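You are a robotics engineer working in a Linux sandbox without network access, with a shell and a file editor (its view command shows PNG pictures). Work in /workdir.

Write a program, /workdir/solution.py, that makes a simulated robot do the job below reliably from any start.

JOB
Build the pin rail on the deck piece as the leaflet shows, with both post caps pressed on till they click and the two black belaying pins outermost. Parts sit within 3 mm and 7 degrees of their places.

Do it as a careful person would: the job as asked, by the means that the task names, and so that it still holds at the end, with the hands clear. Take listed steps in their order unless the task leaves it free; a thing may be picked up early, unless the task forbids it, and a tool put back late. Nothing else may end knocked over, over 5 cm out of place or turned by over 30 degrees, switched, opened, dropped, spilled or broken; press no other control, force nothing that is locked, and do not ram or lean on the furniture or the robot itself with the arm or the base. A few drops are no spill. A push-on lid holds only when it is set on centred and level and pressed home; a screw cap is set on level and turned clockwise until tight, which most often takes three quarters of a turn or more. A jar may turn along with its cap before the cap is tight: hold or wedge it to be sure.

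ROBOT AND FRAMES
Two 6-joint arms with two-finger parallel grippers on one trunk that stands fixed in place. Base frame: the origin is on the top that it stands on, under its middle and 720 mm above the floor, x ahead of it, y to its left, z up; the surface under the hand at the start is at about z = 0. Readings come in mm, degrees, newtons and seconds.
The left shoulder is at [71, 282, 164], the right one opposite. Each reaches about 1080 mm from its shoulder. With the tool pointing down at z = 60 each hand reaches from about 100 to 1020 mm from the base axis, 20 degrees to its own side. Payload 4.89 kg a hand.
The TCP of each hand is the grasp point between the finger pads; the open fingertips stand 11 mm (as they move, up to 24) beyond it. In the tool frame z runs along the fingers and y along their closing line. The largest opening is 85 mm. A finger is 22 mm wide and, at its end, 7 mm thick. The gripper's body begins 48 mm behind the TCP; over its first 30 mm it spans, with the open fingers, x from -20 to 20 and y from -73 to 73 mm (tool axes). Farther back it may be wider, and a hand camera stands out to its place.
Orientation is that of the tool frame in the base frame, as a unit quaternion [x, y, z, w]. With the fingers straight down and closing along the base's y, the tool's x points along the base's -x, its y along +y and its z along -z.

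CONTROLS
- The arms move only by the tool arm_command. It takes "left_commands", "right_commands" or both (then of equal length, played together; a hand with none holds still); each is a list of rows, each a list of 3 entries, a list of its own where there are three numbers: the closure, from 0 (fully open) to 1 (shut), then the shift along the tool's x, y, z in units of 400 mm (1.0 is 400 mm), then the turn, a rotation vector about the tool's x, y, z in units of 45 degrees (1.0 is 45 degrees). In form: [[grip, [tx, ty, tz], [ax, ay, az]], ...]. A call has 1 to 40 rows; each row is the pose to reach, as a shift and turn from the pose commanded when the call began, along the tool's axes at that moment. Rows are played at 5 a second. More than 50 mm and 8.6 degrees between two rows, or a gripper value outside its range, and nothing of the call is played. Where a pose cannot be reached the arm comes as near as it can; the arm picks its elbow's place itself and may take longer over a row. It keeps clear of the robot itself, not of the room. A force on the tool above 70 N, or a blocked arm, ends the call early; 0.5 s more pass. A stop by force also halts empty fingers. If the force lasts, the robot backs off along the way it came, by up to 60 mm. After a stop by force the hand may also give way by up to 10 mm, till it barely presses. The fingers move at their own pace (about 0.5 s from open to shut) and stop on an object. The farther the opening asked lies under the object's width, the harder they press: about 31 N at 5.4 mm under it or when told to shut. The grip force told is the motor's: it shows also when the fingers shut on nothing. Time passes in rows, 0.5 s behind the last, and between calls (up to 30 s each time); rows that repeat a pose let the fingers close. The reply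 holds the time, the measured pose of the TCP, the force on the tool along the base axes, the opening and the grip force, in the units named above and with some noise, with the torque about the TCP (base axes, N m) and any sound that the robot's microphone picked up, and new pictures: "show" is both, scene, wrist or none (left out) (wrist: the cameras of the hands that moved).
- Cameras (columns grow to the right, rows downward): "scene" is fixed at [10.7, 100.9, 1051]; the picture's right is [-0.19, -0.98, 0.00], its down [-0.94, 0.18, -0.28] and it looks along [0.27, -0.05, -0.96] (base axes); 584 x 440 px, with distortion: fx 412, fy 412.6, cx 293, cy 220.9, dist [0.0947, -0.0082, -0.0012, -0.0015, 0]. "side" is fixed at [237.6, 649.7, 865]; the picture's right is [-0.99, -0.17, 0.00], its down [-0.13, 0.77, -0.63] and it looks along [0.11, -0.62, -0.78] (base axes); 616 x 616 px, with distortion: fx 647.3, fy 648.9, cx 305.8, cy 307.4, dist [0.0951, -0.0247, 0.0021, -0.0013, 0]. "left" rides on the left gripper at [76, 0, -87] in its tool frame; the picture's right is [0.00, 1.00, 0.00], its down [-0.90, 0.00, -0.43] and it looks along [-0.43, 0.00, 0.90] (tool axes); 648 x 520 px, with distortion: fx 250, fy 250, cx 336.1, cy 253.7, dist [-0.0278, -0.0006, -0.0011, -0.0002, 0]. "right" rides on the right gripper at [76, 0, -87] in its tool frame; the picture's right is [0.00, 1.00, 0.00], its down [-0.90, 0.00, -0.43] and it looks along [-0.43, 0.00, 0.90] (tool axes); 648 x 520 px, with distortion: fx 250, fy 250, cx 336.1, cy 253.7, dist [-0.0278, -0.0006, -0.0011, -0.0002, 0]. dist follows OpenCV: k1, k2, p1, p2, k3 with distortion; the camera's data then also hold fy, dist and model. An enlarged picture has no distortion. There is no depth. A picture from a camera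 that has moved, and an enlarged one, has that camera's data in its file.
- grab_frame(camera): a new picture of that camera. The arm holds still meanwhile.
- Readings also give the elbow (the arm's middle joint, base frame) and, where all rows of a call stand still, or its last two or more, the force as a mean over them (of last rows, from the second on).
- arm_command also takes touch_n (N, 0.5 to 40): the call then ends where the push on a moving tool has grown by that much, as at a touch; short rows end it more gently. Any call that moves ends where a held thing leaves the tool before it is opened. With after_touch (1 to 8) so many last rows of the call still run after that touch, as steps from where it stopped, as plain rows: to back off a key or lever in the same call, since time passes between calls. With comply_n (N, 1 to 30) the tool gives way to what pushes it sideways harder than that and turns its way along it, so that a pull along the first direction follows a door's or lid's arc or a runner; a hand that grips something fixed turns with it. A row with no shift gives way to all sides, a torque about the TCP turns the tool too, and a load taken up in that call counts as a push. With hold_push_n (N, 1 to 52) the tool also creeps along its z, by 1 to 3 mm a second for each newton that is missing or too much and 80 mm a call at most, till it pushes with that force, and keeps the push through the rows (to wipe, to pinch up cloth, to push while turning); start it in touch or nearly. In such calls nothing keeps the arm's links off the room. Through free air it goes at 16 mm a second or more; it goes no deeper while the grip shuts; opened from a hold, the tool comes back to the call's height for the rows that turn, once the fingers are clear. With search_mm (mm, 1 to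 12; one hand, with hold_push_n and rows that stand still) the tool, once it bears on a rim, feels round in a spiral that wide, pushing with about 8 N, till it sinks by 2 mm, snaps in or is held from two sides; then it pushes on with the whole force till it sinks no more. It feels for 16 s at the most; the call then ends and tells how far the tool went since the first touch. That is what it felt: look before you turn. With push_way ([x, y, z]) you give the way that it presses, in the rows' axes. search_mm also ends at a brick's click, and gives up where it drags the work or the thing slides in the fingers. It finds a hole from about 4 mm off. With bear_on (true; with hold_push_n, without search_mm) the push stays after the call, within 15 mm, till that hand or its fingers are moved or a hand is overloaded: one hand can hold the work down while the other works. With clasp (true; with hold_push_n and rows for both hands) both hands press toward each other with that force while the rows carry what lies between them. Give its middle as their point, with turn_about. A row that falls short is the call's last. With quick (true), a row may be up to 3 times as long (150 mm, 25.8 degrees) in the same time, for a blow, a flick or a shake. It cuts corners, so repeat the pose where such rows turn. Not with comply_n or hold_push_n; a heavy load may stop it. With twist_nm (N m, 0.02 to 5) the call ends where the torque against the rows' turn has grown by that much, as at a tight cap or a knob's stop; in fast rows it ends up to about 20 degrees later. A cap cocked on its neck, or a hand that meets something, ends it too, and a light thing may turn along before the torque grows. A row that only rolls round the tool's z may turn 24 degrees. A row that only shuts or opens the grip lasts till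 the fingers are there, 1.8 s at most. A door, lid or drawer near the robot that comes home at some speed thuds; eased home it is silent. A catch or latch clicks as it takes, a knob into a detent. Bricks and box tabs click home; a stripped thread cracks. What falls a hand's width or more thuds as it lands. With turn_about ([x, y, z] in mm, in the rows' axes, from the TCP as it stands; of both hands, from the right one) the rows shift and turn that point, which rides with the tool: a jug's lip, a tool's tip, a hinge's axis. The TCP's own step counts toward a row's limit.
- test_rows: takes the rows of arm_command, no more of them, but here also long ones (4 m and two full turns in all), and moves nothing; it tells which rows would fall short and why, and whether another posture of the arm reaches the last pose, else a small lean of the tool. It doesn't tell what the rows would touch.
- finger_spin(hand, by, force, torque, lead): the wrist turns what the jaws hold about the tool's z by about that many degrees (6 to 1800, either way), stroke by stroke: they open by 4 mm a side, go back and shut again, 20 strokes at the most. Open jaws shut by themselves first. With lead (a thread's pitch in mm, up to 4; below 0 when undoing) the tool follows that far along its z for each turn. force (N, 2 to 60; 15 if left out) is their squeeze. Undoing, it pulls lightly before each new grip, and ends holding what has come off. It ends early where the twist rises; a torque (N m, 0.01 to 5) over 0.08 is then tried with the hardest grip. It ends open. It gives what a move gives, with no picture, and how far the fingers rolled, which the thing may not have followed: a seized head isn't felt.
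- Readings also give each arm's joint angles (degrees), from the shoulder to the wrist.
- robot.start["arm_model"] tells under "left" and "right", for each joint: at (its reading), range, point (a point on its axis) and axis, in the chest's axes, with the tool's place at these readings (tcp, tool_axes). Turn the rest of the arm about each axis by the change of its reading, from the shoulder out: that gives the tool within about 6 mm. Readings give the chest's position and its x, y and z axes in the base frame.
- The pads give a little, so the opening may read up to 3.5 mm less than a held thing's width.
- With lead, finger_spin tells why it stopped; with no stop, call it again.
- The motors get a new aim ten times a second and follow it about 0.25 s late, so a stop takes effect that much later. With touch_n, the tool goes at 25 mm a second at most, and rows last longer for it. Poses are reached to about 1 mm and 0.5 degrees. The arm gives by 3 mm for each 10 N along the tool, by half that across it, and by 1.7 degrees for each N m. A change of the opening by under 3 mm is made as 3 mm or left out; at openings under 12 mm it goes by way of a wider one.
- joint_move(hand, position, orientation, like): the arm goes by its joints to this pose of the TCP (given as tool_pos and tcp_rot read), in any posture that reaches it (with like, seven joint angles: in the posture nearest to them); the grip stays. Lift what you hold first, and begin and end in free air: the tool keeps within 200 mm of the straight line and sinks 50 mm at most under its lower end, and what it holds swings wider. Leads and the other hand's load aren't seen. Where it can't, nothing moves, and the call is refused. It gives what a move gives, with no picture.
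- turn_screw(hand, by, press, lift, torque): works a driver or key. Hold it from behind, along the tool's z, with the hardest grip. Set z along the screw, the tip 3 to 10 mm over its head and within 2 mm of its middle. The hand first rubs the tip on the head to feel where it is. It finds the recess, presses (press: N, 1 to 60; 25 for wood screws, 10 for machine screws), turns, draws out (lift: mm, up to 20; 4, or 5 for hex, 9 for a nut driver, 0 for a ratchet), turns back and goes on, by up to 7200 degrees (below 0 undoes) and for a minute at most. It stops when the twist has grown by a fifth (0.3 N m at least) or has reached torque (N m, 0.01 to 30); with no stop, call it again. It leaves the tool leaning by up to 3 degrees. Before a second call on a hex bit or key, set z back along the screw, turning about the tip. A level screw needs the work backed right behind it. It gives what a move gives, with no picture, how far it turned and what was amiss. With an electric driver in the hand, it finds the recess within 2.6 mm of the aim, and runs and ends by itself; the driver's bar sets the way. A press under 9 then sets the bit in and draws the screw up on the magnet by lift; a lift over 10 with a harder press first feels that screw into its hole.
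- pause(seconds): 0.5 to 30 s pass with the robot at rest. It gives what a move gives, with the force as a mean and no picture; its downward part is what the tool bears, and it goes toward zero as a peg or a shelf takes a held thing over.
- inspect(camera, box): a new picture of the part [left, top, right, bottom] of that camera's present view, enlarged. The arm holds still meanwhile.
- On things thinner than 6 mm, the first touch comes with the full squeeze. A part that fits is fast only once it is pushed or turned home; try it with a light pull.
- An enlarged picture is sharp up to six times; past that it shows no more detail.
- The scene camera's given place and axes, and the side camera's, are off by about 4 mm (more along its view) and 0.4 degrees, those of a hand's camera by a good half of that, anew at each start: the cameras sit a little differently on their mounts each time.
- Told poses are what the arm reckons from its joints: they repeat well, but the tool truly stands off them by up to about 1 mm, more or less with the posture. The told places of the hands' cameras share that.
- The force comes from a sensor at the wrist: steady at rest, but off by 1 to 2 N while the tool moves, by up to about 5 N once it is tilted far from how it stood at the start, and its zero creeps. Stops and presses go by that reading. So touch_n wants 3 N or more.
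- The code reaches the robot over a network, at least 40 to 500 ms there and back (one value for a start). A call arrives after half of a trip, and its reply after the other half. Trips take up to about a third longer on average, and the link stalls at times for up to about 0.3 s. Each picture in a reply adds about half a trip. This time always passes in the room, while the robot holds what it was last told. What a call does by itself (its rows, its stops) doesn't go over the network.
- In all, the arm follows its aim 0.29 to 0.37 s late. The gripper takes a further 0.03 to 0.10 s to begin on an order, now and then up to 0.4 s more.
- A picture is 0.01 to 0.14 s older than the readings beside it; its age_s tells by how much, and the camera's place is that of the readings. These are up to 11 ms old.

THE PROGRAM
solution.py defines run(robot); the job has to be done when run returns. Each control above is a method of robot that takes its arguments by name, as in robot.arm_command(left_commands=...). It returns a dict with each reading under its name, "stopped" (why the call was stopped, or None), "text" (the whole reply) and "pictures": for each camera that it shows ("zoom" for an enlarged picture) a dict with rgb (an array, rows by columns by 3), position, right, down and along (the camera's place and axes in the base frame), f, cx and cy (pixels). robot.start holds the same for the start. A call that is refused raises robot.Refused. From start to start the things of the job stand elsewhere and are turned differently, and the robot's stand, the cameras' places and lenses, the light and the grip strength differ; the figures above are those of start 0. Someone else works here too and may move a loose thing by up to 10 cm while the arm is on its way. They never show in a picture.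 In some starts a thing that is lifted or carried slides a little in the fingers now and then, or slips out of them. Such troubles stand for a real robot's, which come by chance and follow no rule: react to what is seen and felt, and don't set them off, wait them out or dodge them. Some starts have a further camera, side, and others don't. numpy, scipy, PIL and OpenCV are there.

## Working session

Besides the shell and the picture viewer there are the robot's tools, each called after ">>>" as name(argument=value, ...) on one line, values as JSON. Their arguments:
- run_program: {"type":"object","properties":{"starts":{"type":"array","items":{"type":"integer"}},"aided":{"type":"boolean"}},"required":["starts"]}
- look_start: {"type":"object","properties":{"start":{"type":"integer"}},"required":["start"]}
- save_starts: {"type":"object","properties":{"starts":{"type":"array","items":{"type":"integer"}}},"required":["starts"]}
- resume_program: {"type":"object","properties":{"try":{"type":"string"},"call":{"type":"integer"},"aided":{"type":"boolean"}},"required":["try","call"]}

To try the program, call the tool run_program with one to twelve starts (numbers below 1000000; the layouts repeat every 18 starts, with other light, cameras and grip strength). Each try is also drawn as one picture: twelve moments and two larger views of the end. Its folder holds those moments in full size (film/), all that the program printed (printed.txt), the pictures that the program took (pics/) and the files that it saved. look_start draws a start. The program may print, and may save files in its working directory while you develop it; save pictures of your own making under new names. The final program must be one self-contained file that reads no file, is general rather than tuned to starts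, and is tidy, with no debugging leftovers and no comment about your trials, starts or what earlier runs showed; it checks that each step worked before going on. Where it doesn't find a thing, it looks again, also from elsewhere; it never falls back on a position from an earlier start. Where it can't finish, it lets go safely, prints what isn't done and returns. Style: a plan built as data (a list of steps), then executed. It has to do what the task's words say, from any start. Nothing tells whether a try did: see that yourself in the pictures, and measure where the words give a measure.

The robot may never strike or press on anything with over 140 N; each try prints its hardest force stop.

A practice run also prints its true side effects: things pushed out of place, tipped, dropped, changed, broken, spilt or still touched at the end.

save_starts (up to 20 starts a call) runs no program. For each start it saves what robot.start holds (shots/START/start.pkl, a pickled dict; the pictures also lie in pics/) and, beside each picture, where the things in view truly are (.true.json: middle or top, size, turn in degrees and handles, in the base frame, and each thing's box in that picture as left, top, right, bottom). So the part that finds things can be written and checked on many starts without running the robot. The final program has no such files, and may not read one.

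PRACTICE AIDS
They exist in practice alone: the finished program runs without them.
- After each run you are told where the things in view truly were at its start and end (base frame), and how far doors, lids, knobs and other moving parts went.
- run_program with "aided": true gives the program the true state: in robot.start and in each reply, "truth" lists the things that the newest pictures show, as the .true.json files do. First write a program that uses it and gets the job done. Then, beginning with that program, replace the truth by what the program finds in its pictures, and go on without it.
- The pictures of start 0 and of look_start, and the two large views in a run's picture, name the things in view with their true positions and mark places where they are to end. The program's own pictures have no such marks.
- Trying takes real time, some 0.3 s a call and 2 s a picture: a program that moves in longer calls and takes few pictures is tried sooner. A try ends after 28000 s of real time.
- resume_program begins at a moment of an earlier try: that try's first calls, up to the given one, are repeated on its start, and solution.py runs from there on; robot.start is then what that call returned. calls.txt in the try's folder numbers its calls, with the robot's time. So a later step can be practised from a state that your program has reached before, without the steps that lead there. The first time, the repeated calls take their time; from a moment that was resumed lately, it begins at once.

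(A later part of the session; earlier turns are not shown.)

```bash
cd /workdir && wc -l src/* && cat build.sh && cat src/a_geometry.py src/b_models.py
```

```text
  213 src/a_geometry.py
  120 src/b_models.py
  377 src/c_vision.py
  291 src/d_arm.py
  258 src/e_bench.py
  236 src/f_planner.py
  369 src/g_job.py
 1864 total
#!/bin/sh
# ./build.sh        -> final solution.py ; ./build.sh dev [extra.py] -> with logging
cd /workdir
if [ "$1" = dev ]; then cat src/*.py debug.py $2 > solution.py; else cat src/*.py > solution.py; fi
python3 -c "import solution" && wc -l solution.py
"""Builds the pin rail: two posts, the rail, two pressed-on caps and six belaying pins.

The parts are known by shape and colour. Their outlines are fitted to the pictures of
the hand cameras, and every move is checked against the model of the bench that results.
Lengths are in mm and angles in degrees; a pose is a 4 x 4 matrix in the base frame.
"""
from collections import namedtuple
from contextlib import suppress
from functools import lru_cache
from itertools import islice, product

import cv2
import numpy as np
from numpy.linalg import inv, norm
from scipy.optimize import minimize
from scipy.spatial import ConvexHull
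from scipy.spatial.transform import Rotation

# ---------------------------------------------------------------- geometry

UP = np.array([0.0, 0.0, 1.0])


def shift(x=0.0, y=0.0, z=0.0):
    pose = np.eye(4)
    pose[:3, 3] = x, y, z
    return pose


def turn(x=0.0, y=0.0, z=0.0):
    """The pose that turns by a rotation vector."""
    pose = np.eye(4)
    pose[:3, :3] = cv2.Rodrigues(np.radians([x, y, z]))[0]
    return pose


def turn_of(pose):
    return Rotation.from_matrix(pose[:3, :3]).as_rotvec(degrees=True)


def carry(pose, points):
    return np.asarray(points) @ pose[:3, :3].T + pose[:3, 3]


def placed(pose, point):
    """The same orientation at another point."""
    return shift(*(point - pose[:3, 3])) @ pose


def raised(pose, height):
    return shift(z=height) @ pose


def nudged(pose, frame, step):
    """The pose after a shift (step[:3]) and a turn (step[3:]) in the axes of a frame."""
    return frame @ shift(*step[:3]) @ turn(*step[3:]) @ inv(frame) @ pose


def unit(vectors):
    return vectors / (norm(vectors, axis=-1, keepdims=True) + 1e-12)


def dot(a, b):
    return (a * b).sum(-1)


def angle(a, b):
    return np.degrees(np.arccos(np.clip(unit(a) @ unit(b), -1, 1)))


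def swing(a, b):
    """The smallest turn that takes direction a to direction b."""
    return turn(*unit(np.cross(a, b)) * angle(a, b))


def apart(a, b):
    """The distance and the angle between two poses."""
    return norm(a[:3, 3] - b[:3, 3]), norm(turn_of(inv(a) @ b))


def between(a, b, share):
    """The pose that lies a share of the straight way from one pose to another."""
    return shift(*(b - a)[:3, 3] * share) @ a @ turn(*turn_of(inv(a) @ b) * share)


def box(xs, ys, zs):
    return np.array(list(product(xs, ys, zs)), float)


def square(half, z):
    return np.array([[half, half, z], [-half, half, z], [-half, -half, z], [half, -half, z]], float)


def circle(radius, z, sides=24):
    arc = np.arange(sides) * 2 * np.pi / sides
    return np.stack([radius * np.cos(arc), radius * np.sin(arc), np.full(sides, float(z))], 1)


def lathe(ring, *profiles):
    """One convex piece for each profile of (radius, z) pairs."""
    return [np.vstack([ring(*level) for level in profile]) for profile in profiles]


def swept(points, offsets):
    return (points[:, None] + np.asarray(offsets, float)).reshape(-1, 3)


class Solid:
    """A union of convex pieces of one colour, with sample points along its edges.

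    Holes are rings of points, anticlockwise as seen from outside, drawn on a face.
    """

    def __init__(self, pieces, colour=None, spacing=1.5, holes=()):
        self.pieces, self.colour = pieces, colour
        self.corners = np.vstack(pieces)
        self.splits = np.cumsum([len(piece) for piece in pieces])[:-1]
        self.low, self.high = self.corners.min(0), self.corners.max(0)
        planes, edges = [], []
        for piece in pieces:
            hull = ConvexHull(piece)
            normals = hull.equations[:, :3]
            planes.append(np.unique(hull.equations.round(5), axis=0))
            for face, k in product(range(len(normals)), range(3)):
                other = hull.neighbors[face, k]
                if face < other and normals[face] @ normals[other] < 0.9999:
                    a, b = piece[np.delete(hull.simplices[face], k)]
                    edges.append((a, b, normals[face], normals[other], False))
        for ring in holes:
            normal = unit(np.cross(ring[1] - ring[0], ring[2] - ring[1]))
            for a, b in zip(ring, np.roll(ring, -1, 0)):
                edges.append((a, b, normal, unit(np.cross(normal, b - a)), True))
        self.planes = np.vstack(planes)
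        self.firsts = np.cumsum([0] + [len(group) for group in planes[:-1]])
        samples = []
        for a, b, one, two, rim in edges:
            count = int(np.ceil(norm(b - a) / (1.5 if rim else spacing)))
            samples += [(a + (b - a) * (k + 0.5) / count, unit(b - a), one, two, rim)
                        for k in range(count)]
        self.points, self.tangents, self.one, self.two, self.rim = map(np.array, zip(*samples))

    def distance(self, points, reach):
        """The distance of each point from the solid, negative inside, and at most reach."""
        result = np.full(len(points), float(reach))
        near = ((points > self.low - reach) & (points < self.high + reach)).all(1)
        if near.any():
            heights = points[near] @ self.planes[:, :3].T + self.planes[:, 3]
            result[near] = np.maximum.reduceat(heights, self.firsts, 1).min(1)
        return np.minimum(result, reach)

    def entry(self, eye, points):
        """The share of the way from the eye to each point at which the solid is entered."""
        slopes = (points - eye) @ self.planes[:, :3].T + 1e-12
        shares = -(self.planes[:, :3] @ eye + self.planes[:, 3]) / slopes
        first = np.maximum.reduceat(np.where(slopes < 0, shares, -np.inf), self.firsts, 1)
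        last = np.minimum.reduceat(np.where(slopes > 0, shares, np.inf), self.firsts, 1)
        return np.where((first < last) & (first > 0), first, np.inf).min(1)

    def outline(self, eye):
        """Points on the outline and on the rims of holes, and the way out at each."""
        rays = unit(self.points - eye)
        one, two = dot(self.one, rays), dot(self.two, rays)
        keep = np.where(self.rim, one < -0.3, one * two < 0)
        points, rim = self.points[keep], self.rim[keep]
        out = unit(np.cross(self.tangents[keep], rays[keep]))
        out *= np.sign(dot(out, self.two[keep] + self.one[keep] * ~rim[:, None]))[:, None]
        free = rim | np.isinf(self.entry(eye, points + 0.1 * out))
        return points[free], out[free], rim[free]


class Body:
    """Solids at a pose; a part of the kit also has a kind."""

    def __init__(self, solids, pose=np.eye(4), kind=None):
        self.solids, self.pose, self.kind = solids, pose, kind
        self.corners = np.vstack([solid.corners for solid in solids])
        self.middle = (self.corners.min(0) + self.corners.max(0)) / 2
        self.radius = norm(self.corners - self.middle, axis=1).max()
        self.ends = box((0,), (0,), (self.corners[:, 2].min(), self.corners[:, 2].max()))

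    @property
    def centre(self):
        return carry(self.pose, self.middle)

    @property
    def extent(self):
        return carry(self.pose, self.corners)

    @property
    def points(self):
        return carry(self.pose, np.vstack([self.corners] + [solid.points for solid in self.solids]))

    def at(self, pose):
        return Body(self.solids, pose, self.kind)

    def distance(self, points, reach):
        local = carry(inv(self.pose), points)
        return np.min([solid.distance(local, reach) for solid in self.solids], 0)

    def hides(self, eye, points):
        back = inv(self.pose)
        eye, points = carry(back, eye), carry(back, points)
        return np.min([solid.entry(eye, points) for solid in self.solids], 0) < 0.99

    def meets(self, other, margin):
        """Whether two bodies come nearer to each other than the margin."""
        mine, theirs = self.extent, other.extent
        if max((mine.min(0) - theirs.max(0)).max(), (theirs.min(0) - mine.max(0)).max()) > margin:
            return False
        return any(a.distance(b.points, margin).min() < margin
                   for a, b in ((other, self), (self, other)))


# ---------------------------------------------------------------- the kit and the robot

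BOARD_TOP = 9.0
DECK_ON_BOARD = shift(x=-10, z=26)
MORTISES = (-104, 104)
PIN_HOLES = (-70, -42, -14, 14, 42, 70)
CAP_HEIGHT = 24.4


def block(half, low, high, bevel=0.6):
    """A square block with eased edges."""
    inner = (bevel - half, half - bevel)
    return swept(box(inner, inner, (low + bevel, high - bevel)),
                 np.vstack([np.eye(3), -np.eye(3)]) * bevel)


def post_solids():
    blocks = [block(11, 15, 36), block(11, 70, 80)]
    tenons = lathe(square, [(5.5, 0), (7, 1.5), (7, 15)], [(6, 80), (6, 92.5), (4.5, 94)])
    turning = lathe(circle, [(10, 36), (7, 40)], [(7, 40), (10.5, 50), (7, 66)], [(7, 66), (10, 70)])
    stud = lathe(circle, [(3, 94), (3, 100.5), (1.8, 102.2)])
    return [Solid(blocks + tenons + turning, "red"), Solid(stud, "brass", 0.8)]


def rail_solids():
    """The rail lies along z; its holes run along x."""
    faces = [turn(y=90), turn(y=-90)]
    bar = carry(faces[0], swept(box((-117, 117), (-10, 10), (-7, 7)), circle(3, 0, 12)))
    holes = [square(6.35, 7) + (at, 0, 0) for at in MORTISES]
    holes += [circle(3.3, 7, 16) + (at, 0, 0) for at in PIN_HOLES]
    return [Solid([bar], "brown", 3, [carry(face, ring) for face in faces for ring in holes])]


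def cap_solids():
    return [Solid(lathe(circle, [(10, 0), (10, 12), (6, 14.4)],
                        [(6, 14.4), (8, 18.4), (6.5, 22.4), (2, CAP_HEIGHT)]), "brass")]


def pin_solids(colour):
    return [Solid(lathe(circle, [(1.4, 0), (3, 3), (3, 32)], [(5.5, 32), (5.5, 34), (3.8, 37)],
                        [(3.8, 37), (6, 53), (4.8, 59), (1.8, 61)]), colour)]


def holders(spots, half, height, bore):
    """The sockets on the board in which parts stand upright."""
    solid = Solid(lathe(square, [(half, 0), (half, height)]), "grey", holes=[square(bore, height)])
    return [Body([solid], shift(x, y)) for x, y in spots]


# A kind of part has its long axis along z.
#   spins and flips: the turns about z and about x that leave it the same
#   grips: where along z it is held for seating, and depth: how far from the fingertips
#   push: the force in N that ends its descent into a seat
Kind = namedtuple("Kind", "name solids spins flips grips depth push holders")
ROUND = range(0, 360, 30)
POST = Kind("post", post_solids(), (0, 90, 180, 270), (0,), (75,), 19, 12,
            holders([(50, 175), (50, 230)], 13, 12, 7.3))
RAIL = Kind("rail", rail_solids(), (0, 180), (0, 180), (0, 18, -18, 36, -36, 55, -55), 5, 8, [])
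CAP = Kind("cap", cap_solids(), ROUND, (0,), (6, 9), 4, 6, [])
WOODEN_PIN = Kind("wooden pin", pin_solids("yellow"), ROUND, (0,), (52,), 13, 4,
                  holders(product((-75, -10, 55), (-175, -230)), 10, 22, 3.3))
BLACK_PIN = WOODEN_PIN._replace(name="black pin", solids=pin_solids("black"))

BOARD = [Solid([box((-125, 125), (-260, 260), (-0.5, 0))], "blue", 8),
         Solid([box((-125, 125), (-260, 260), (-BOARD_TOP, -0.5))]
               + [holder.extent for holder in POST.holders + WOODEN_PIN.holders], None, 5)]
DECK = [Solid([box((-35, 35), (-125, 125), (-16, 0))], "tan", 3,
              [square(7.2, 0) + (0, at, 0) for at in MORTISES]),
        Solid([box((-35, 35), (-125, 125), (-26, -16))], None, 5)]
SHEET = np.array([[-96, -210, 3], [-96, 210, 3], [56, 210, 265], [56, -210, 265]], float)
LEAFLET = [Solid([swept(np.vstack([SHEET, box((-96, 97), (-210, 210), (0,))]), square(5, 0))],
                 None, 10)]
TRUNK = [Solid(lathe(circle, [(52, 0), (52, 80)])
               + [box((-100, 78), (-32, 32), (75, 115)),
                  swept(square(22, 0), [(-12, 0, 110), (-130, 0, 620)])], None, 8)]

OPEN = 85
DOWN = turn(y=180)
LINK_RADIUS = 60
RIGHT_WALL = -515


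def room(front, right):
    """The bench top, and the nearest that the walls of its corner can be."""
    across, along, high = (-900, 900), (-400, 1200), (0, 900)
    return [Body([Solid([slab], None, 400)]) for slab in (
        box(along, across, (-200, 0)), box((front, front + 400), across, high),
        box(along, (right - 400, right), high))]


def fingertip(gap):
    """How far the fingertips stand beyond the TCP at an opening."""
    return np.sqrt(57.15 ** 2 - (gap / 2 - 5.2) ** 2) - 32.8


def pads(gap):
    """The two finger plates as they look, with their rounded tips."""
    tip, rounding = fingertip(gap), carry(turn(x=90), circle(5, 0))
    faces = (gap / 2, gap / 2 + 6.5)
    plate = np.vstack([swept(box((-6, 6), faces, (tip - 5,)), rounding),
                       box((-11, 11), faces, (tip - 37.5,))])
    return [Solid([plate, plate * (1, -1, 1)], "finger", 1.0)]


@lru_cache(maxsize=None)
def gripper(gap):
    """The room that the hand takes up: the finger plates, and the rest."""
    tip, y = fingertip(gap), gap / 2
    plate = box((-11, 11), (y, y + 7), (tip - 38, tip))
    finger = [box((-9, 9), (y + 6, y + 14), (tip - 40, tip - 5)),
              np.vstack([box((-20, 20), (y + 2, y + 14), (tip - 37,)),
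                         box((-20, 20), (y + 31,), (tip - 42,)),
                         box((-20, 20), (8, 62 + y / 4), (tip - 84, tip - 102))])]
    rest = [box((-20, 20), (-20, 20), (-85, -48)), box((-58, 0), (-19, 19), (-124, -83)),
            np.vstack([circle(40, -78, 12), circle(40, -170, 12)]),
            box((38, 101), (-17, 17), (-130, -85))]
    return [Solid([plate, plate * (1, -1, 1)], None, 2.5),
            Solid(finger + [piece * (1, -1, 1) for piece in finger] + rest, None, 5)]
```

```bash
cd /workdir && cat src/g_job.py
```

```text
# ---------------------------------------------------------------- building

PECKS = ((0, 0), (0, 0), (0, 0.8), (0.7, -0.4), (-0.7, -0.4))
Step = namedtuple("Step", "stage name action seat")


def misfit(part, pose):
    """How far a part's ends are from their places at a pose: sideways, and upward."""
    errors = min((carry(part.pose, part.ends) - carry(pose @ turn(x=flip), part.ends)
                  for flip in part.kind.flips), key=norm)
    return norm(errors[:, :2], axis=1).max(), errors[:, 2].max()


def shows_at(view, part, pose, tolerance):
    """Whether a view shows a part at a pose, and no higher than a tolerance over it."""
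    known, part.pose = part.pose, pose
    sureness = match([view], part, Freedom(shift(*part.centre), 0.5, 0.5, 3, 0.7, 0.7, 0.5))
    sideways, height = misfit(part, pose)
    part.pose = known
    return sureness > FOUND and sideways < 2.5 and height < tolerance


class Builder:
    """Carries out the steps of the plan on a bench."""

    def __init__(self, bench):
        self.bench, self.planner = bench, Planner(bench)
        self.done = {}

    @property
    def built(self):
        return [self.bench.deck, *dict.fromkeys(self.done.values())]

    def loose_parts(self, kind):
        return [part for part in self.bench.parts if part.kind is kind and part not in self.built]

    def lose(self, part, why):
        self.bench.forget(part)
        self.done = {name: other for name, other in self.done.items() if other is not part}
        return Trouble(f"the {part.kind.name} {why}")

    # Measuring

    def slide_build(self, move, share=1.0):
        """Moves the deck and all on it along the board, by a share of a move."""
        frame = self.bench.deck.pose
        change = inv(frame) @ move @ frame
        step = share * np.r_[change[:2, 3], 0, 0, 0, turn_of(change)[2]]
        for body in self.built:
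            body.pose = nudged(body.pose, frame, step)

    def find_deck(self):
        """Looks whether the deck has been moved, and takes note of it."""
        deck = self.bench.deck
        view, known = self.bench.view_of(deck.centre + circle(200, 0)), deck.pose
        steps = range(-100, 101, 10)
        sureness = track([view], deck, Freedom(known, 5, 5, 0.01, 0.01, 0.01, 3),
                         steps, steps, [0], [0], [0], range(-30, 31, 10))
        move, deck.pose = deck.pose @ inv(known), known
        if sureness > 0.7:
            self.slide_build(move)

    def sight(self, view, seat):
        """A seat's pose as a view has it: from all that is firm round it, then from its rim."""
        start, on_deck = view.pose, seat.base is self.bench.deck
        firm = [body for body in self.built if not body.kind or body.kind.spins is not ROUND]
        marks = firm if on_deck else self.bench.holders(seat.kind)
        rim = [body for body in marks if body.meets(seat.part, 3)]
        frame = raised(placed(np.eye(4), seat.pose[:3, 3]), seat.entry)
        for bodies, freedom in ((marks, Freedom(frame, 2, 2, 0.7, 0.15, 0.15, 0.4)),
                                (rim, Freedom(frame, 0.5, 0.5, 0.01, 0.01, 0.01, 0.1))):
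            before = view.pose
            if fit([(view, body) for body in bodies], {view: freedom}) < FOUND:
                view.pose = before
        move, view.pose = start @ inv(view.pose), start
        seen = move @ seat.pose
        if on_deck:
            self.slide_build(move, 0.5)
        return seen

    def measure(self, arm, seat, doubtful):
        """Finds how the held part sits in the fingers; returns the seat as this hand sees it.

        A hand's own camera can hardly tell how far off the part is, so in doubt the other helps.
        """
        part = arm.load
        points = np.vstack([swept(part.extent, box((-8, 8), (-8, 8), (0, 10))), seat.mouth])
        view = self.bench.look(arm, points)
        expected = part.pose = arm.pose @ arm.hold
        sureness = find_held([view], part, arm.pose)
        seen = self.sight(view, seat)
        leaning = part.kind is not RAIL and lean_of(arm.pose) > 10
        if doubtful or leaning or sureness < 0.7 or norm(misfit(part, expected)) > 2.5:
            with suppress(NoWay):
                other = self.bench.view_of(swept(points, box(*3 * [(-15, 15)])), part)
                other.pose = seen @ inv(self.sight(other, seat)) @ other.pose
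                sureness = find_held([view, other], part, arm.pose)
        if sureness < FOUND:
            raise Trouble(f"the {part.kind.name} is not to be made out in the fingers")
        arm.hold = inv(arm.pose) @ part.pose
        return seen

    def is_seated(self, part, seat, tolerance, view=None):
        """Whether a part is in its seat; where a view leaves doubt, it is looked at again."""
        part.pose = seat.pose
        points = np.vstack([part.extent, seat.mouth])
        view = view or self.bench.look(self.bench.arm, points)
        for looks_left in (2, 1, 0):
            seated = shows_at(view, part, self.sight(view, seat), tolerance)
            part.pose = seat.pose
            if seated or not looks_left:
                break
            view = self.bench.view_of(points, part)
        return seated

    # Handling

    def confirm(self, arm, part):
        """Sees that a part is still where it was, and takes its place from this hand's camera."""
        view, known = self.bench.look(arm, swept(part.extent, square(15, 0))), part.at(part.pose)
        if track([view], part, Freedom(shift(*part.centre), 4, 4, 0.7, 0.7, 0.7, 3)) > FOUND:
            gone = norm(part.centre - known.centre) > 6
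            self.bench.rest(part)
        else:
            part.pose = known.pose
            gone = filled([view], part) < 0.5 and view.shows(part.points, part).mean() > 0.3
        if gone:
            raise self.lose(part, "is not to be seen where it was")

    def pick(self, grasp):
        arm, part, grip, opening, back = grasp
        self.planner.tried.append(part.pose @ grip)
        self.bench.travel(arm, shift(*60 * back) @ part.pose @ grip, opening)
        self.confirm(arm, part)
        pose = part.pose @ grip
        arm.move(shift(*55 * back) @ pose)
        arm.move(shift(*6 * back) @ pose, 5, touch_n=5)
        if apart(arm.pose, pose)[0] < 9:
            arm.move(pose, 2.5, touch_n=4)
        arrived = apart(arm.pose, pose)[0] < 3
        if arrived:
            arm.grip(0)
        if arrived and 3 < arm.gap < span(part, grip) + 3:
            hold = inv(arm.pose) @ part.pose
            arm.load, arm.hold = part, shift(y=-(hold @ grip)[1, 3]) @ hold
        else:
            arm.grip(opening)
        arm.move(shift(*45 * back) @ pose, 10)
        if not arm.load:
            raise self.lose(part, "was not between the fingers" if arrived
                            else "was not reached, as the fingers touched something")

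    def hover(self, arm, goals):
        """Carries the held part over one of these goals; returns it and the part's pose there."""
        for goal, pose in self.planner.reachable_endings(arm, arm.load, inv(arm.hold), goals):
            above = raised(pose @ inv(arm.hold), goal.entry + HOVER)
            with suppress(NoWay):
                if stride(arm.pose, above) > 40:
                    self.bench.travel(arm, above, 0)
                elif stride(arm.pose, above) > 5:
                    arm.move(above, 10)
                self.bench.arm = arm
                return goal, pose
        raise NoWay(f"the hand has no room for the {arm.load.kind.name} as it is held")

    def lower(self, arm, pose, entry):
        """Lowers the held part till it bears, jiggling it; tells if it came down to a pose."""
        goal, height = pose @ inv(arm.hold), entry + 3
        arm.settle(raised(goal, height), arm.load.extent)
        for peck, (x, y) in enumerate(PECKS):
            jiggle = np.roll(circle(0.5, 0, 4), peck, 0)
            poses = [shift(*jiggle[k % 4] * (z > 1.5) + (x, y, z)) @ goal
                     for k, z in enumerate(np.arange(height, -9, -1.2))]
            arm.play(poses, touch_n=arm.load.kind.push)
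            height = misfit(arm.load, pose)[1] + 1.5
            if height < 4.5:
                return True
        return False

    def insert(self, arm, seat):
        """Brings the held part from over a seat into it, measuring anew before each try."""
        part = arm.load
        for attempt in range(5):
            seen, start = self.measure(arm, seat, doubtful=attempt > 0), arm.pose
            pose = seen @ inv(seat.pose) @ self.hover(arm, [seat])[1]
            if stride(arm.pose, start) > 40:
                continue
            if self.lower(arm, pose, seat.entry):
                view = self.bench.look(arm, np.vstack([part.extent, seat.mouth]))
                pushed = self.sight(view, seat)
                if shows_at(view, part, pushed, 3):
                    relief = (seen - pushed)[:2, 3]
                    if norm(relief) > 1:
                        arm.move(shift(*relief) @ arm.aim)
                    return
            arm.move(raised(arm.aim, seat.entry + HOVER - misfit(part, pose)[1]), 5)
        raise Trouble(f"the {part.kind.name} does not go into its seat")

    def release(self, arm):
        part, arm.load = arm.load, None
        arm.grip(max(round(arm.gap), span(part, inv(arm.hold))) + LET_GO)
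        arm.move(shift(*50 * upward(arm.aim)) @ arm.aim, 12)

    def put_down(self, arm, depth):
        """Lowers the held part till it touches, and lets it go."""
        arm.move(raised(arm.aim, -depth), 3, touch_n=4)
        self.bench.forget(arm.load)
        self.release(arm)

    def deliver(self, arm, goals):
        """Leaves the held part at one of these goals."""
        part, (goal, _) = arm.load, self.hover(arm, goals)
        if isinstance(goal, Place):
            self.put_down(arm, goal.entry + HOVER + 30)
            return
        self.insert(arm, goal)
        self.release(arm)
        if not self.is_seated(part, goal, 2.0):
            raise self.lose(part, "does not sit in its seat")

    def free_hand(self, arm):
        """After trouble: a part that is still held is put down, and the hand draws back."""
        ways = (lambda: arm.grip(0),
                lambda: self.deliver(arm, self.planner.stands(arm.load)),
                lambda: self.deliver(arm, self.planner.places(arm.load)[:24]),
                lambda: self.put_down(arm, arm.pose[2, 3]))
        for way in ways:
            if arm.load:
                with suppress(Trouble):
                    way()
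            if arm.load and arm.gap < 2.5:
                self.bench.forget(arm.load)
                arm.load = None
        things = self.bench.obstacles(arm, arm.load, as_they_stand=True)
        with suppress(Trouble):
            if not any(arm.passage(things).climbs(arm.aim)):
                arm.move(arm.aim @ shift(z=-40), 5, touch_n=6)

    # The actions that steps name

    def mount(self, seat):
        """Takes a loose part, by way of a handier place if need be, and sets it into a seat."""
        name = seat.kind.name
        for _ in range(4):
            if self.bench.hints or not self.loose_parts(seat.kind):
                self.bench.survey()
            parts = self.loose_parts(seat.kind)
            if not parts:
                raise Trouble(f"no loose {name} is to be seen")
            for part in parts:
                if norm(misfit(part, seat.pose)) < 4:
                    if self.is_seated(part, seat, 2.0):
                        return part
                    raise self.lose(part, "does not sit in its seat")
            move = self.planner.next_move(parts, seat)
            if move is None:
                raise self.lose(parts[0], "lies where no hand can take it")
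            grasp, goal = move
            self.pick(grasp)
            self.deliver(grasp.arm, [goal])
            if goal is seat:
                return grasp.part
        raise Trouble(f"the {name} does not come to lie handily")

    def press(self, seat):
        """Presses a cap home with the shut fingertips, harder each time, till it clicks."""
        bench = self.bench
        cap = min((part for part in self.built if part.kind is CAP),
                  key=lambda part: misfit(part, seat.pose))
        touches = [shift(z=CAP_HEIGHT + fingertip(0)) @ turn(z=yaw) @ DOWN for yaw in (0, 90, -90)]
        for arm, touch in cheapest_first((bench.effort(arm, seat.pose @ touch), arm, touch)
                                         for arm, touch in product(bench.arms, touches)):
            pose = seat.pose @ touch
            if (arm.linkage.fits(pose, 0, 1, bench.obstacles(arm, cap))
                    and bench.take_turn(arm).reaches(pose)):
                break
        else:
            raise Trouble("no hand has room to press the cap")
        bench.travel(arm, raised(pose, 45), 40)
        if not self.is_seated(cap, seat, 4.5):
            raise self.lose(cap, "does not sit on its post")
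        pose = seat.pose @ touch
        bench.travel(arm, raised(pose, 25), 0)
        arm.move(raised(pose, 8), 10)
        arm.move(raised(pose, -2), 2, touch_n=4)
        arm.clicks = 0
        for force in (30, 42, 52):
            arm.play([arm.aim] * 10, hold_push_n=force)
            if arm.clicks:
                break
        arm.move(raised(arm.aim, 40), 10)
        bench.travel(arm, raised(pose, 45), 40)
        if not self.is_seated(cap, seat, 2.0 if arm.clicks else 1.0):
            raise Trouble("the cap has not clicked home")
        return cap

    # Carrying out

    def is_due(self, step, plan):
        """Whether a step is still open while all earlier stages are done."""
        return step.name not in self.done and all(
            other.name in self.done for other in plan if other.stage < step.stage)

    def attempt(self, step, number):
        try:
            if number > 1:
                self.find_deck()
            part = step.action(self, step.seat)
        except Trouble as trouble:
            print(f"Trouble with '{step.name}': {trouble}")
            for arm in self.bench.arms:
                self.free_hand(arm)
        else:
            self.done[step.name] = part
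            self.planner.tried.clear()
            self.bench.looks.clear()
            print(f"Done: {step.name}")

    def review(self, plan):
        """Looks over the whole build; steps whose part is not in its seat are open again."""
        view = self.bench.view_of(np.vstack([body.extent for body in self.built]))
        for step in plan:
            part = self.done.get(step.name)
            if part and not self.is_seated(part, step.seat, 3.0, view):
                print(f"Trouble with '{step.name}': {self.lose(part, 'has left its seat')}")

    def carry_out(self, plan, rounds=3, tries=5):
        for _ in range(rounds):
            for step, number in product(plan, range(tries)):
                if self.is_due(step, plan):
                    self.attempt(step, number)
            self.review(plan)
            if len(self.done) == len(plan):
                return


def make_plan(deck):
    """The leaflet's stages in their order; each seat is a pose on the top of the deck."""
    mount, press = Builder.mount, Builder.press
    sides = list(zip(("right", "left"), MORTISES))
    pins = [BLACK_PIN] + 4 * [WOODEN_PIN] + [BLACK_PIN]
    return [
        *(Step(1, f"set the {side} post", mount, Seat(POST, deck, shift(0, y, -15), entry=15))
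          for side, y in sides),
        Step(2, "lay the rail", mount,
             Seat(RAIL, deck, shift(z=72) @ turn(z=90) @ turn(y=90), entry=22, most_lean=50)),
        *(Step(3, f"set the {side} cap", mount,
               Seat(CAP, deck, shift(0, y, 81), entry=6, most_lean=25)) for side, y in sides),
        *(Step(4, f"press the {side} cap", press, Seat(CAP, deck, shift(0, y, 79), entry=8))
          for side, y in sides),
        *(Step(5, f"set a {kind.name} in hole {number}", mount,
               Seat(kind, deck, shift(0, y, 47), entry=32, most_lean=25))
          for number, (kind, y) in enumerate(zip(pins, PIN_HOLES), 1)),
    ]


def run(robot):
    bench = Bench(robot)
    plan, builder = make_plan(bench.deck), Builder(bench)
    try:
        bench.begin([step.seat.kind for step in plan if step.action is Builder.mount])
        builder.carry_out(plan)
    except Trouble as trouble:
        print(f"Stopping: {trouble}")
    for arm in bench.arms:
        with suppress(Trouble):
            bench.park(arm)
    undone = [step.name for step in plan if step.name not in builder.done]
    print("Not done: " + ", ".join(undone) if undone else "The pin rail is built.")
```

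```bash
cd /workdir && cat src/c_vision.py
```

```text
# ---------------------------------------------------------------- seeing

# A colour is a test on log(red / green), log(green / blue) and brightness beside the deck's.
COLOURS = {
    "blue": lambda u, v, light: u + 0.5 * v < -0.07,
    "grey": lambda u, v, light: (abs(u) < 0.08) & (abs(v - 0.04) < 0.08) & (light > 0.3),
    "tan": lambda u, v, light: (u > 0.07) & (u < 0.33) & (v > 0.2) & (v < 0.48) & (light > 0.35),
    "red": lambda u, v, light: (u > 0.45) & (u > 2.1 * v),
    "brown": lambda u, v, light: (u > 0.27) & (u > np.minimum(v + 0.03, 0.6 * v + 0.15))
                                 & (u < 2.5 * v),
    "brass": lambda u, v, light: v > np.clip(1.6 * u + 0.28, 0.25, np.maximum(0.62, 1.4 * u)),
    "yellow": lambda u, v, light: (v > np.clip(1.5 * u + 0.14, 0.44, 0.7)) & (v < 1) & (u > 0.03)
                                  & (u < 0.5),
    "black": lambda u, v, light: (light < 0.5) & (u > -0.1) & (u < 0.36)
                                 & (v < 0.5 * u + np.where(light < 0.2, 0.12, 0.015)),
    "finger": lambda u, v, light: (light < 0.7) & (abs(u - 0.06) < 0.14) & (v < 0.2),
}
LOOKALIKE = {"red": "brown", "brown": "red", "brass": "yellow", "yellow": "brass"}
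DECK_HUE = np.array([0.2, 0.31])
CELL = 4
FINE = (1.5, 1, 0.5, 0.5)
WIDE = (4, 3) + FINE
EDGE_BIAS = 0.25
FOUND = 0.55

Blob = namedtuple("Blob", "likeness spot heading")
Find = namedtuple("Find", "merit sureness pose")


class Freedom:
    """How far things that move as one may be off: shifts and turns in the axes of a frame."""

    def __init__(self, frame, *spread):
        self.frame, self.spread = frame, np.array(spread, float)


def hues(rgb):
    logs = np.log(rgb + 4.0)
    return logs[..., :2] - logs[..., 1:]


def camera_pose(picture):
    pose = shift(*picture["position"])
    axes = np.transpose([picture[key] for key in ("right", "down", "along")])
    pose[:3, :3] = Rotation.from_matrix(axes).as_matrix()
    return pose


def lens_matrix(picture):
    return np.array([[picture["f"], 0, picture["cx"] - 0.5],
                     [0, picture.get("fy", picture["f"]), picture["cy"] - 0.5], [0, 0, 1]])


class View:
    """A picture without distortion, its camera, and the bodies that may block its sight."""

    def __init__(self, picture, mount=np.eye(4), tan=None, blockers=()):
        self.tan, self.blockers = tan, list(blockers)
        self.pose = camera_pose(picture) @ mount
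        self.lens = lens_matrix(picture)
        rgb = np.float32(picture["rgb"])
        if picture.get("dist") is not None:
            rgb = cv2.undistort(rgb, self.lens, np.asarray(picture["dist"], float))
        self.rgb = cv2.GaussianBlur(rgb, (0, 0), 0.8)
        self.size = np.array(rgb.shape[1::-1])
        self.masks = {}

    @property
    def eye(self):
        return self.pose[:3, 3]

    def pixels(self, points):
        seen = (points - self.eye) @ self.pose[:3, :3] @ self.lens.T
        return seen[..., :2] / np.maximum(seen[..., 2:], 1.0)

    def grain(self, points):
        """The width of a pixel at each point."""
        return np.maximum((points - self.eye) @ self.pose[:3, 2], 1.0) / self.lens[0, 0]

    def sample(self, image, points):
        pixels = np.float32(self.pixels(points))
        return cv2.remap(image, pixels, None, cv2.INTER_LINEAR, borderMode=cv2.BORDER_REPLICATE)

    def shows(self, points, *bodies):
        """Which points lie in the picture with nothing but the given bodies before them."""
        pixels = self.pixels(points)
        shown = ((pixels > 4) & (pixels < self.size - 5)).all(1)
        rays = unit(points - self.eye)
        for blocker in self.blockers:
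            misses = norm(np.cross(rays, blocker.centre - self.eye), axis=1)
            near = shown & (misses < blocker.radius)
            if blocker not in bodies and near.any():
                shown[near] = ~blocker.hides(self.eye, points[near])
        return shown

    def read_tan(self, deck):
        """Takes this camera's brightness and colour cast from the deck."""
        points = carry(deck.pose, box(range(-24, 25, 4), range(-80, 81, 10), (0,)))
        points = points[self.shows(points)] if self.shows(points).any() else points
        self.tan, self.masks = np.median(self.sample(self.rgb, points[None])[0], 0) + 1e-3, {}
        return self.tan

    def mask(self, colour):
        if colour not in self.masks:
            u, v = (hues(self.rgb) - hues(self.tan) + DECK_HUE).transpose(2, 0, 1)
            self.masks[colour] = np.float32(COLOURS[colour](u, v, self.rgb[..., 1] / self.tan[1]))
        return self.masks[colour]

    def cells(self, point, normal):
        """Where the middles of the coarse picture's cells meet a plane."""
        columns, rows = (np.arange(count) * CELL + (CELL - 1) / 2 for count in self.size // CELL)
        pixels = np.insert(np.stack(np.meshgrid(columns, rows), -1), 2, 1, -1)
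        rays = pixels @ inv(self.lens).T @ self.pose[:3, :3].T
        depths = dot(point - self.eye, normal) / np.maximum(rays @ normal, 1e-3)
        return self.eye + rays * depths[..., None]

    def silhouette(self, solid, pose):
        canvas = np.zeros(self.size[::-1] // CELL, np.uint8)
        corners = carry(pose, solid.corners)
        if ((corners - self.eye) @ self.pose[:3, 2]).min() > 1:
            pixels = np.int32(np.clip((self.pixels(corners) + 0.5) / CELL - 0.5, -3e3, 3e3) * 16)
            for piece in np.split(pixels, solid.splits):
                cv2.fillConvexPoly(canvas, cv2.convexHull(piece), 1, cv2.LINE_8, 4)
        return canvas > 0

    def evidence(self, body, normal):
        """A coarse picture: 1 where it has a body's colour, -1 where not, 0 where it can't tell."""
        colour, cells = body.solids[0].colour, self.cells(body.centre, normal)
        whole = self.mask(colour)[:cells.shape[0] * CELL, :cells.shape[1] * CELL]
        votes = 2 * cv2.resize(whole, cells.shape[1::-1], interpolation=cv2.INTER_AREA) - 1
        coloured = [other for other in self.blockers if other.solids[0].colour]
        for other in coloured:
            for solid in other.solids:
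                if other is not body and solid.colour in (colour, LOOKALIKE.get(colour, colour)):
                    taken = cv2.dilate(np.uint8(self.silhouette(solid, other.pose)), None)
                    votes[(taken > 0) & (votes > 0)] = 0
        for chosen, bodies in ((votes > 0, coloured), (votes < 0, [body])):
            votes[chosen] *= self.shows(cells[chosen], *bodies)
        return votes


def find_edges(view, body, solid, reach):
    """Outline points of a solid, the way out at each, and how far out the picture has its edge.

    The distance is NaN where the picture shows no edge within reach.
    """
    points, out, rim = solid.outline(carry(inv(body.pose), view.eye))
    points, out = carry(body.pose, points), out @ body.pose[:3, :3].T
    keep = view.shows(points + 0.5 * out, body) & ~(rim & (reach > max(FINE)))
    others = [other for other in body.solids if other is not solid]
    if others and keep.any():
        keep[keep] = ~Body(others, body.pose).hides(view.eye, (points + 0.3 * out)[keep])
    points, out, rim = points[keep], out[keep], rim[keep]
    if len(points) == 0:
        return points, out, np.zeros(0)
    grain = view.grain(points)
    count = int(np.clip(reach / np.median(grain), 3, 30)) + 3
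    ticks = np.arange(-count, count + 1)
    pitch = np.maximum(grain, reach / 30)
    across = points[:, None] + (pitch[:, None] * ticks)[..., None] * out[:, None]
    rgb = view.sample(view.rgb, across)
    member = view.sample(view.mask(solid.colour), across)
    slope = norm(np.gradient(rgb, axis=1), axis=2)
    strength = slope / (rgb.mean(2) + 25)
    before, after = np.roll(slope, 1, 1), np.roll(slope, -1, 1)
    inside = (np.roll(member, 2, 1) + np.roll(member, 3, 1)) / 2
    outside = (np.roll(member, -2, 1) + np.roll(member, -3, 1)) / 2 * ~rim[:, None]
    merit = (np.minimum(strength, 0.12) * (0.15 + inside) * (1.3 - outside)
             * np.exp(-(ticks / count) ** 2) * (abs(ticks) <= count - 3)
             * ((slope >= before) & (slope > after) & (strength > 0.04)))
    best = np.arange(len(points)), merit.argmax(1)
    peak = (after - before)[best] / (2 * (2 * slope - before - after)[best] + 1e-9)
    return points, out, np.where(merit[best] > 0, (ticks[best[1]] + peak) * pitch, np.nan)


def levers(frame, points, out):
    """How far each point moves along its direction for a step in a frame."""
    moments = np.radians(np.cross(points - frame[:3, 3], out))
    return np.hstack([out @ frame[:3, :3], moments @ frame[:3, :3]])


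def fit(sights, free, reaches=WIDE):
    """Moves bodies and cameras until the outlines lie on the edges in the pictures.

    Sights are (view, body) pairs; free gives the freedom of each body or view that may move.
    In each sight the body may also look a little thicker or thinner than it is.
    Returns the share of the visible outline that then lies on an edge.
    """
    starts = {thing: thing.pose for thing in free}
    slots = {freedom: len(sights) + 6 * k + np.arange(6)
             for k, freedom in enumerate(dict.fromkeys(free.values()))}
    spreads = np.concatenate([[EDGE_BIAS] * len(sights)] + [freedom.spread for freedom in slots])
    state = np.zeros(len(spreads))
    for reach in reaches:
        rows, gaps, grains = [], [], []
        for k, (view, body) in enumerate(sights):
            for solid in (solid for solid in body.solids if solid.colour):
                points, out, gap = find_edges(view, body, solid, reach)
                row = np.zeros((len(points), len(state)))
                row[:, k] = 1
                for thing, sign in ((body, 1), (view, -1)):
                    if thing in free:
                        row[:, slots[free[thing]]] = sign * levers(free[thing].frame, points, out)
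                rows.append(row)
                gaps.append(gap)
                grains.append(view.grain(points))
        rows, gaps = np.vstack(rows), np.concatenate(gaps)
        noise = np.hypot(0.12, 0.5 * np.concatenate(grains))
        found, gaps = np.isfinite(gaps), np.nan_to_num(gaps)
        step = np.zeros(len(state))
        for slack in (1, 0.5, 0.25, 0.1, 0.1):
            misses = (gaps - rows @ step) / np.maximum(noise, slack * reach)
            weighted = rows.T * found / (1 + misses ** 2) / (2 * noise) ** 2
            step = np.linalg.solve(weighted @ rows + np.diag(spreads ** -2),
                                   weighted @ gaps - state / spreads ** 2)
        state[len(sights):] += step[len(sights):]
        for thing, start in starts.items():
            thing.pose = nudged(start, free[thing].frame, state[slots[free[thing]]])
    return (found & (abs(gaps - rows @ step) < 2.5 * noise)).sum() / max(len(gaps), 15)


def filled(views, body):
    """The share of what should be seen of a body that has its colour."""
    solid = body.solids[0]
    points = carry(body.pose, solid.points * (0.7, 0.7, 1))
    samples = np.concatenate([view.sample(view.mask(solid.colour), points[None])[0]
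                              [view.shows(points, body)] for view in views])
    return samples.sum() / max(len(samples), 15)


def match(views, body, freedom, reaches=WIDE):
    """Fits a body to the pictures and tells how well they bear it out, from 0 to 1."""
    poses = [view.pose for view in views]
    play = dict.fromkeys(views[1:], Freedom(shift(*body.centre), 0.3, 0.3, 0.3, 0.1, 0.1, 0.1))
    share = fit([(view, body) for view in views], {body: freedom, **play}, reaches)
    share *= min(1, filled(views, body) / 0.5)
    for view, pose in zip(views, poses):
        view.pose = pose
    return share


class Search:
    """A search for a body in pictures, from guesses that may be far off."""

    def __init__(self, views, body):
        self.views, self.body, self.finds = views, body, [Find(0, 0, body.pose)]
        self.evidence = {view: view.evidence(body, view.pose[:3, 2]) for view in views}

    def overlap(self, pose):
        """How well the body's silhouettes at a pose cover its colour."""
        return sum(votes[view.silhouette(self.body.solids[0], pose)].sum()
                   for view, votes in self.evidence.items())

    def improve(self, pose, freedom):
        """A pose nearby at which the silhouettes cover the colour better."""
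        def loss(step):
            moved = nudged(pose, freedom.frame, step * freedom.spread)
            return 0.001 * step @ step - self.overlap(moved) / area

        area = sum(view.silhouette(self.body.solids[0], pose).sum() for view in self.views) + 1
        best = np.zeros(6)
        for size in (1.0, -0.5):
            options = {"initial_simplex": best + size * np.eye(7, 6, -1), "maxfev": 150}
            best = minimize(loss, best, method="Nelder-Mead", options=options).x
        return nudged(pose, freedom.frame, best * freedom.spread)

    def try_out(self, pose, freedom, trust=1.0):
        self.body.pose = pose
        sureness = match(self.views, self.body, freedom)
        merit = trust * sureness ** 2 * self.overlap(self.body.pose)
        self.finds.append(Find(merit, sureness, self.body.pose))

    def conclude(self):
        """Leaves the body at the best find and tells how sure that is."""
        _, sureness, self.body.pose = max(self.finds, key=lambda find: find.merit)
        return sureness


def track(views, body, freedom, *ranges):
    """Finds a body where it is thought to be, or at steps away from there, in six ranges."""
    search, start = Search(views, body), body.pose
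    guesses = [nudged(start, freedom.frame, step) for step in product(*ranges)] if ranges else [start]
    search.try_out(start, freedom, 1.15)
    for guess in sorted(guesses, key=search.overlap)[-3:]:
        search.try_out(search.improve(guess, freedom), freedom)
    return search.conclude()


def find_held(views, part, hand):
    """Finds a part that may have slid or turned between the fingers of a hand."""
    return track(views, part, Freedom(hand @ shift(z=12), 2, 0.5, 2, 1, 3, 1), range(-30, 31, 6),
                 [0], range(-48, 13, 6), [0], range(-60, 61, 15), [0])


def resting(part, heading):
    """Poses about its middle in which a part may stand, or lie more or less along a heading."""
    ways = [(yaw, 0, 0) for yaw in range(0, 360, 45)]
    ways += product((0, 180), (-35, -15, 15, 35), (0,))
    ways += product((0, 180), (0,), part.radius * np.array([-0.6, -0.3, 0.3, 0.6]))
    lying = [turn(z=heading + yaw) @ turn(y=90 + pitch) @ shift(z=along)
             for yaw, pitch, along in ways]
    return [pose @ shift(*-part.middle) for pose in [np.eye(4)] + lying]


def blobs(view, kind, height=20):
    """Patches of colour that may be a part of this kind at about this height."""
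    part = Body(kind.solids, kind=kind)
    part.pose = shift(z=height - part.middle[2])
    votes, cells = view.evidence(part, -UP), view.cells(part.centre, -UP)
    count, labels = cv2.connectedComponents(cv2.dilate(np.uint8(votes > 0), None))
    side = np.ptp(part.corners, axis=0)[1:].prod()
    for label in range(1, count):
        patch = (labels == label) & (votes > 0)
        spot, size = cells[patch].mean(0), patch.sum()
        if size > 2 and 0.12 < size * (CELL * view.grain(spot)) ** 2 / side < 3:
            x, y = np.linalg.eigh(np.cov(cells[patch][:, :2].T))[1][:, 1]
            heading = np.degrees(np.arctan2(y, x))
            best = max(votes[view.silhouette(kind.solids[0], shift(*spot) @ pose)].sum()
                       for pose in resting(part, heading))
            yield Blob(best / size, spot, heading)


def locate(views, kind, near):
    """The part of this kind that two pictures show near a point, or None."""
    part = Body(kind.solids, kind=kind)
    part.pose = shift(*near - part.middle)
    search, guesses = Search(views, part), []
    for view in views:
        found = sorted(blobs(view, kind, near[2]),
                       key=lambda blob: norm(blob.spot - near) - 50 * blob.likeness)
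        for blob, height in product(found[:2], range(5, 130, 8)):
            spot = view.eye + (blob.spot - view.eye) * (height - view.eye[2]) / (near - view.eye)[2]
            guesses.append([shift(*spot) @ pose for pose in resting(part, blob.heading)])
    if not guesses:
        return None
    upright, *lying = (max(poses, key=search.overlap) for poses in zip(*guesses))
    for guess, lean in [(upright, 1)] + [(pose, 8) for pose in sorted(lying, key=search.overlap)[-4:]]:
        frame = guess @ shift(*part.middle)
        rough = search.improve(guess, Freedom(frame, 4, 4, 3 + part.radius / 10, lean, lean, 1))
        for spin in (0,) if kind.spins is ROUND else range(0, kind.spins[1], 15):
            frame = rough @ shift(*part.middle)
            search.try_out(rough @ turn(z=spin), Freedom(frame, 3, 3, 3, lean / 2, lean / 2, 6))
    search.finds = [find for find in search.finds if angle(find.pose[:3, 2], UP) < 135]
    return part if search.conclude() > FOUND and part.extent[:, 2].min() > -6 else None


def find_board(view):
    """The board's pose: a blue field with the tan deck on it, as seen from above."""
    grid = box(range(-100, 900, 5), range(-600, 600, 5), (BOARD_TOP,)).reshape(200, -1, 3)
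    redness = hues(view.sample(view.rgb, grid))[..., 0]
    redness = np.clip(redness - np.median(redness[20:140, 30:-30]), -0.12, 0.12)
    patch = box(range(-290, 291, 5), range(-290, 291, 5), (0,)).reshape(117, 117, 3)
    results = []
    for yaw in range(-90, 90, 3):
        x, y = abs(carry(turn(z=-yaw), patch)[..., :2]).transpose(2, 0, 1)
        template = np.float32(3.0 * ((x < 35) & (y < 125)) - ((x < 125) & (y < 260)))
        _, score, _, (column, row) = cv2.minMaxLoc(cv2.filter2D(redness, -1, template))
        results.append((score, shift(*grid[row, column]) @ turn(z=yaw)))
    return max(results, key=lambda result: result[0])[1]


def find_leaflet(view, board):
    """The leaflet's pose: where a sheet of its size is brighter than what lies round it."""
    ends = np.roll(SHEET, -1, 0)
    rim = np.concatenate(np.linspace(SHEET, ends, 18)[1:-1])
    inward = np.tile(unit(np.roll(ends - SHEET, -1, 0)), (16, 1)) * 4
    tones = np.log(view.rgb.sum(2) + 30)
    spots = box(range(180, 420, 4), range(-240, 241, 4), (0,)) + (*board.pose[:2, 3], 0)
    results = []
    for yaw in np.arange(-21, 22, 1.5):
        inner, outer = (view.sample(tones, spots[:, None] + carry(turn(z=yaw), rim + side * inward))
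                        for side in (1, -1))
        scores = np.clip(inner - outer, -0.03, 0.12).mean(1)
        results.append((scores.max(), shift(*spots[scores.argmax()]) @ turn(z=yaw)))
    return max(results, key=lambda result: result[0])
```

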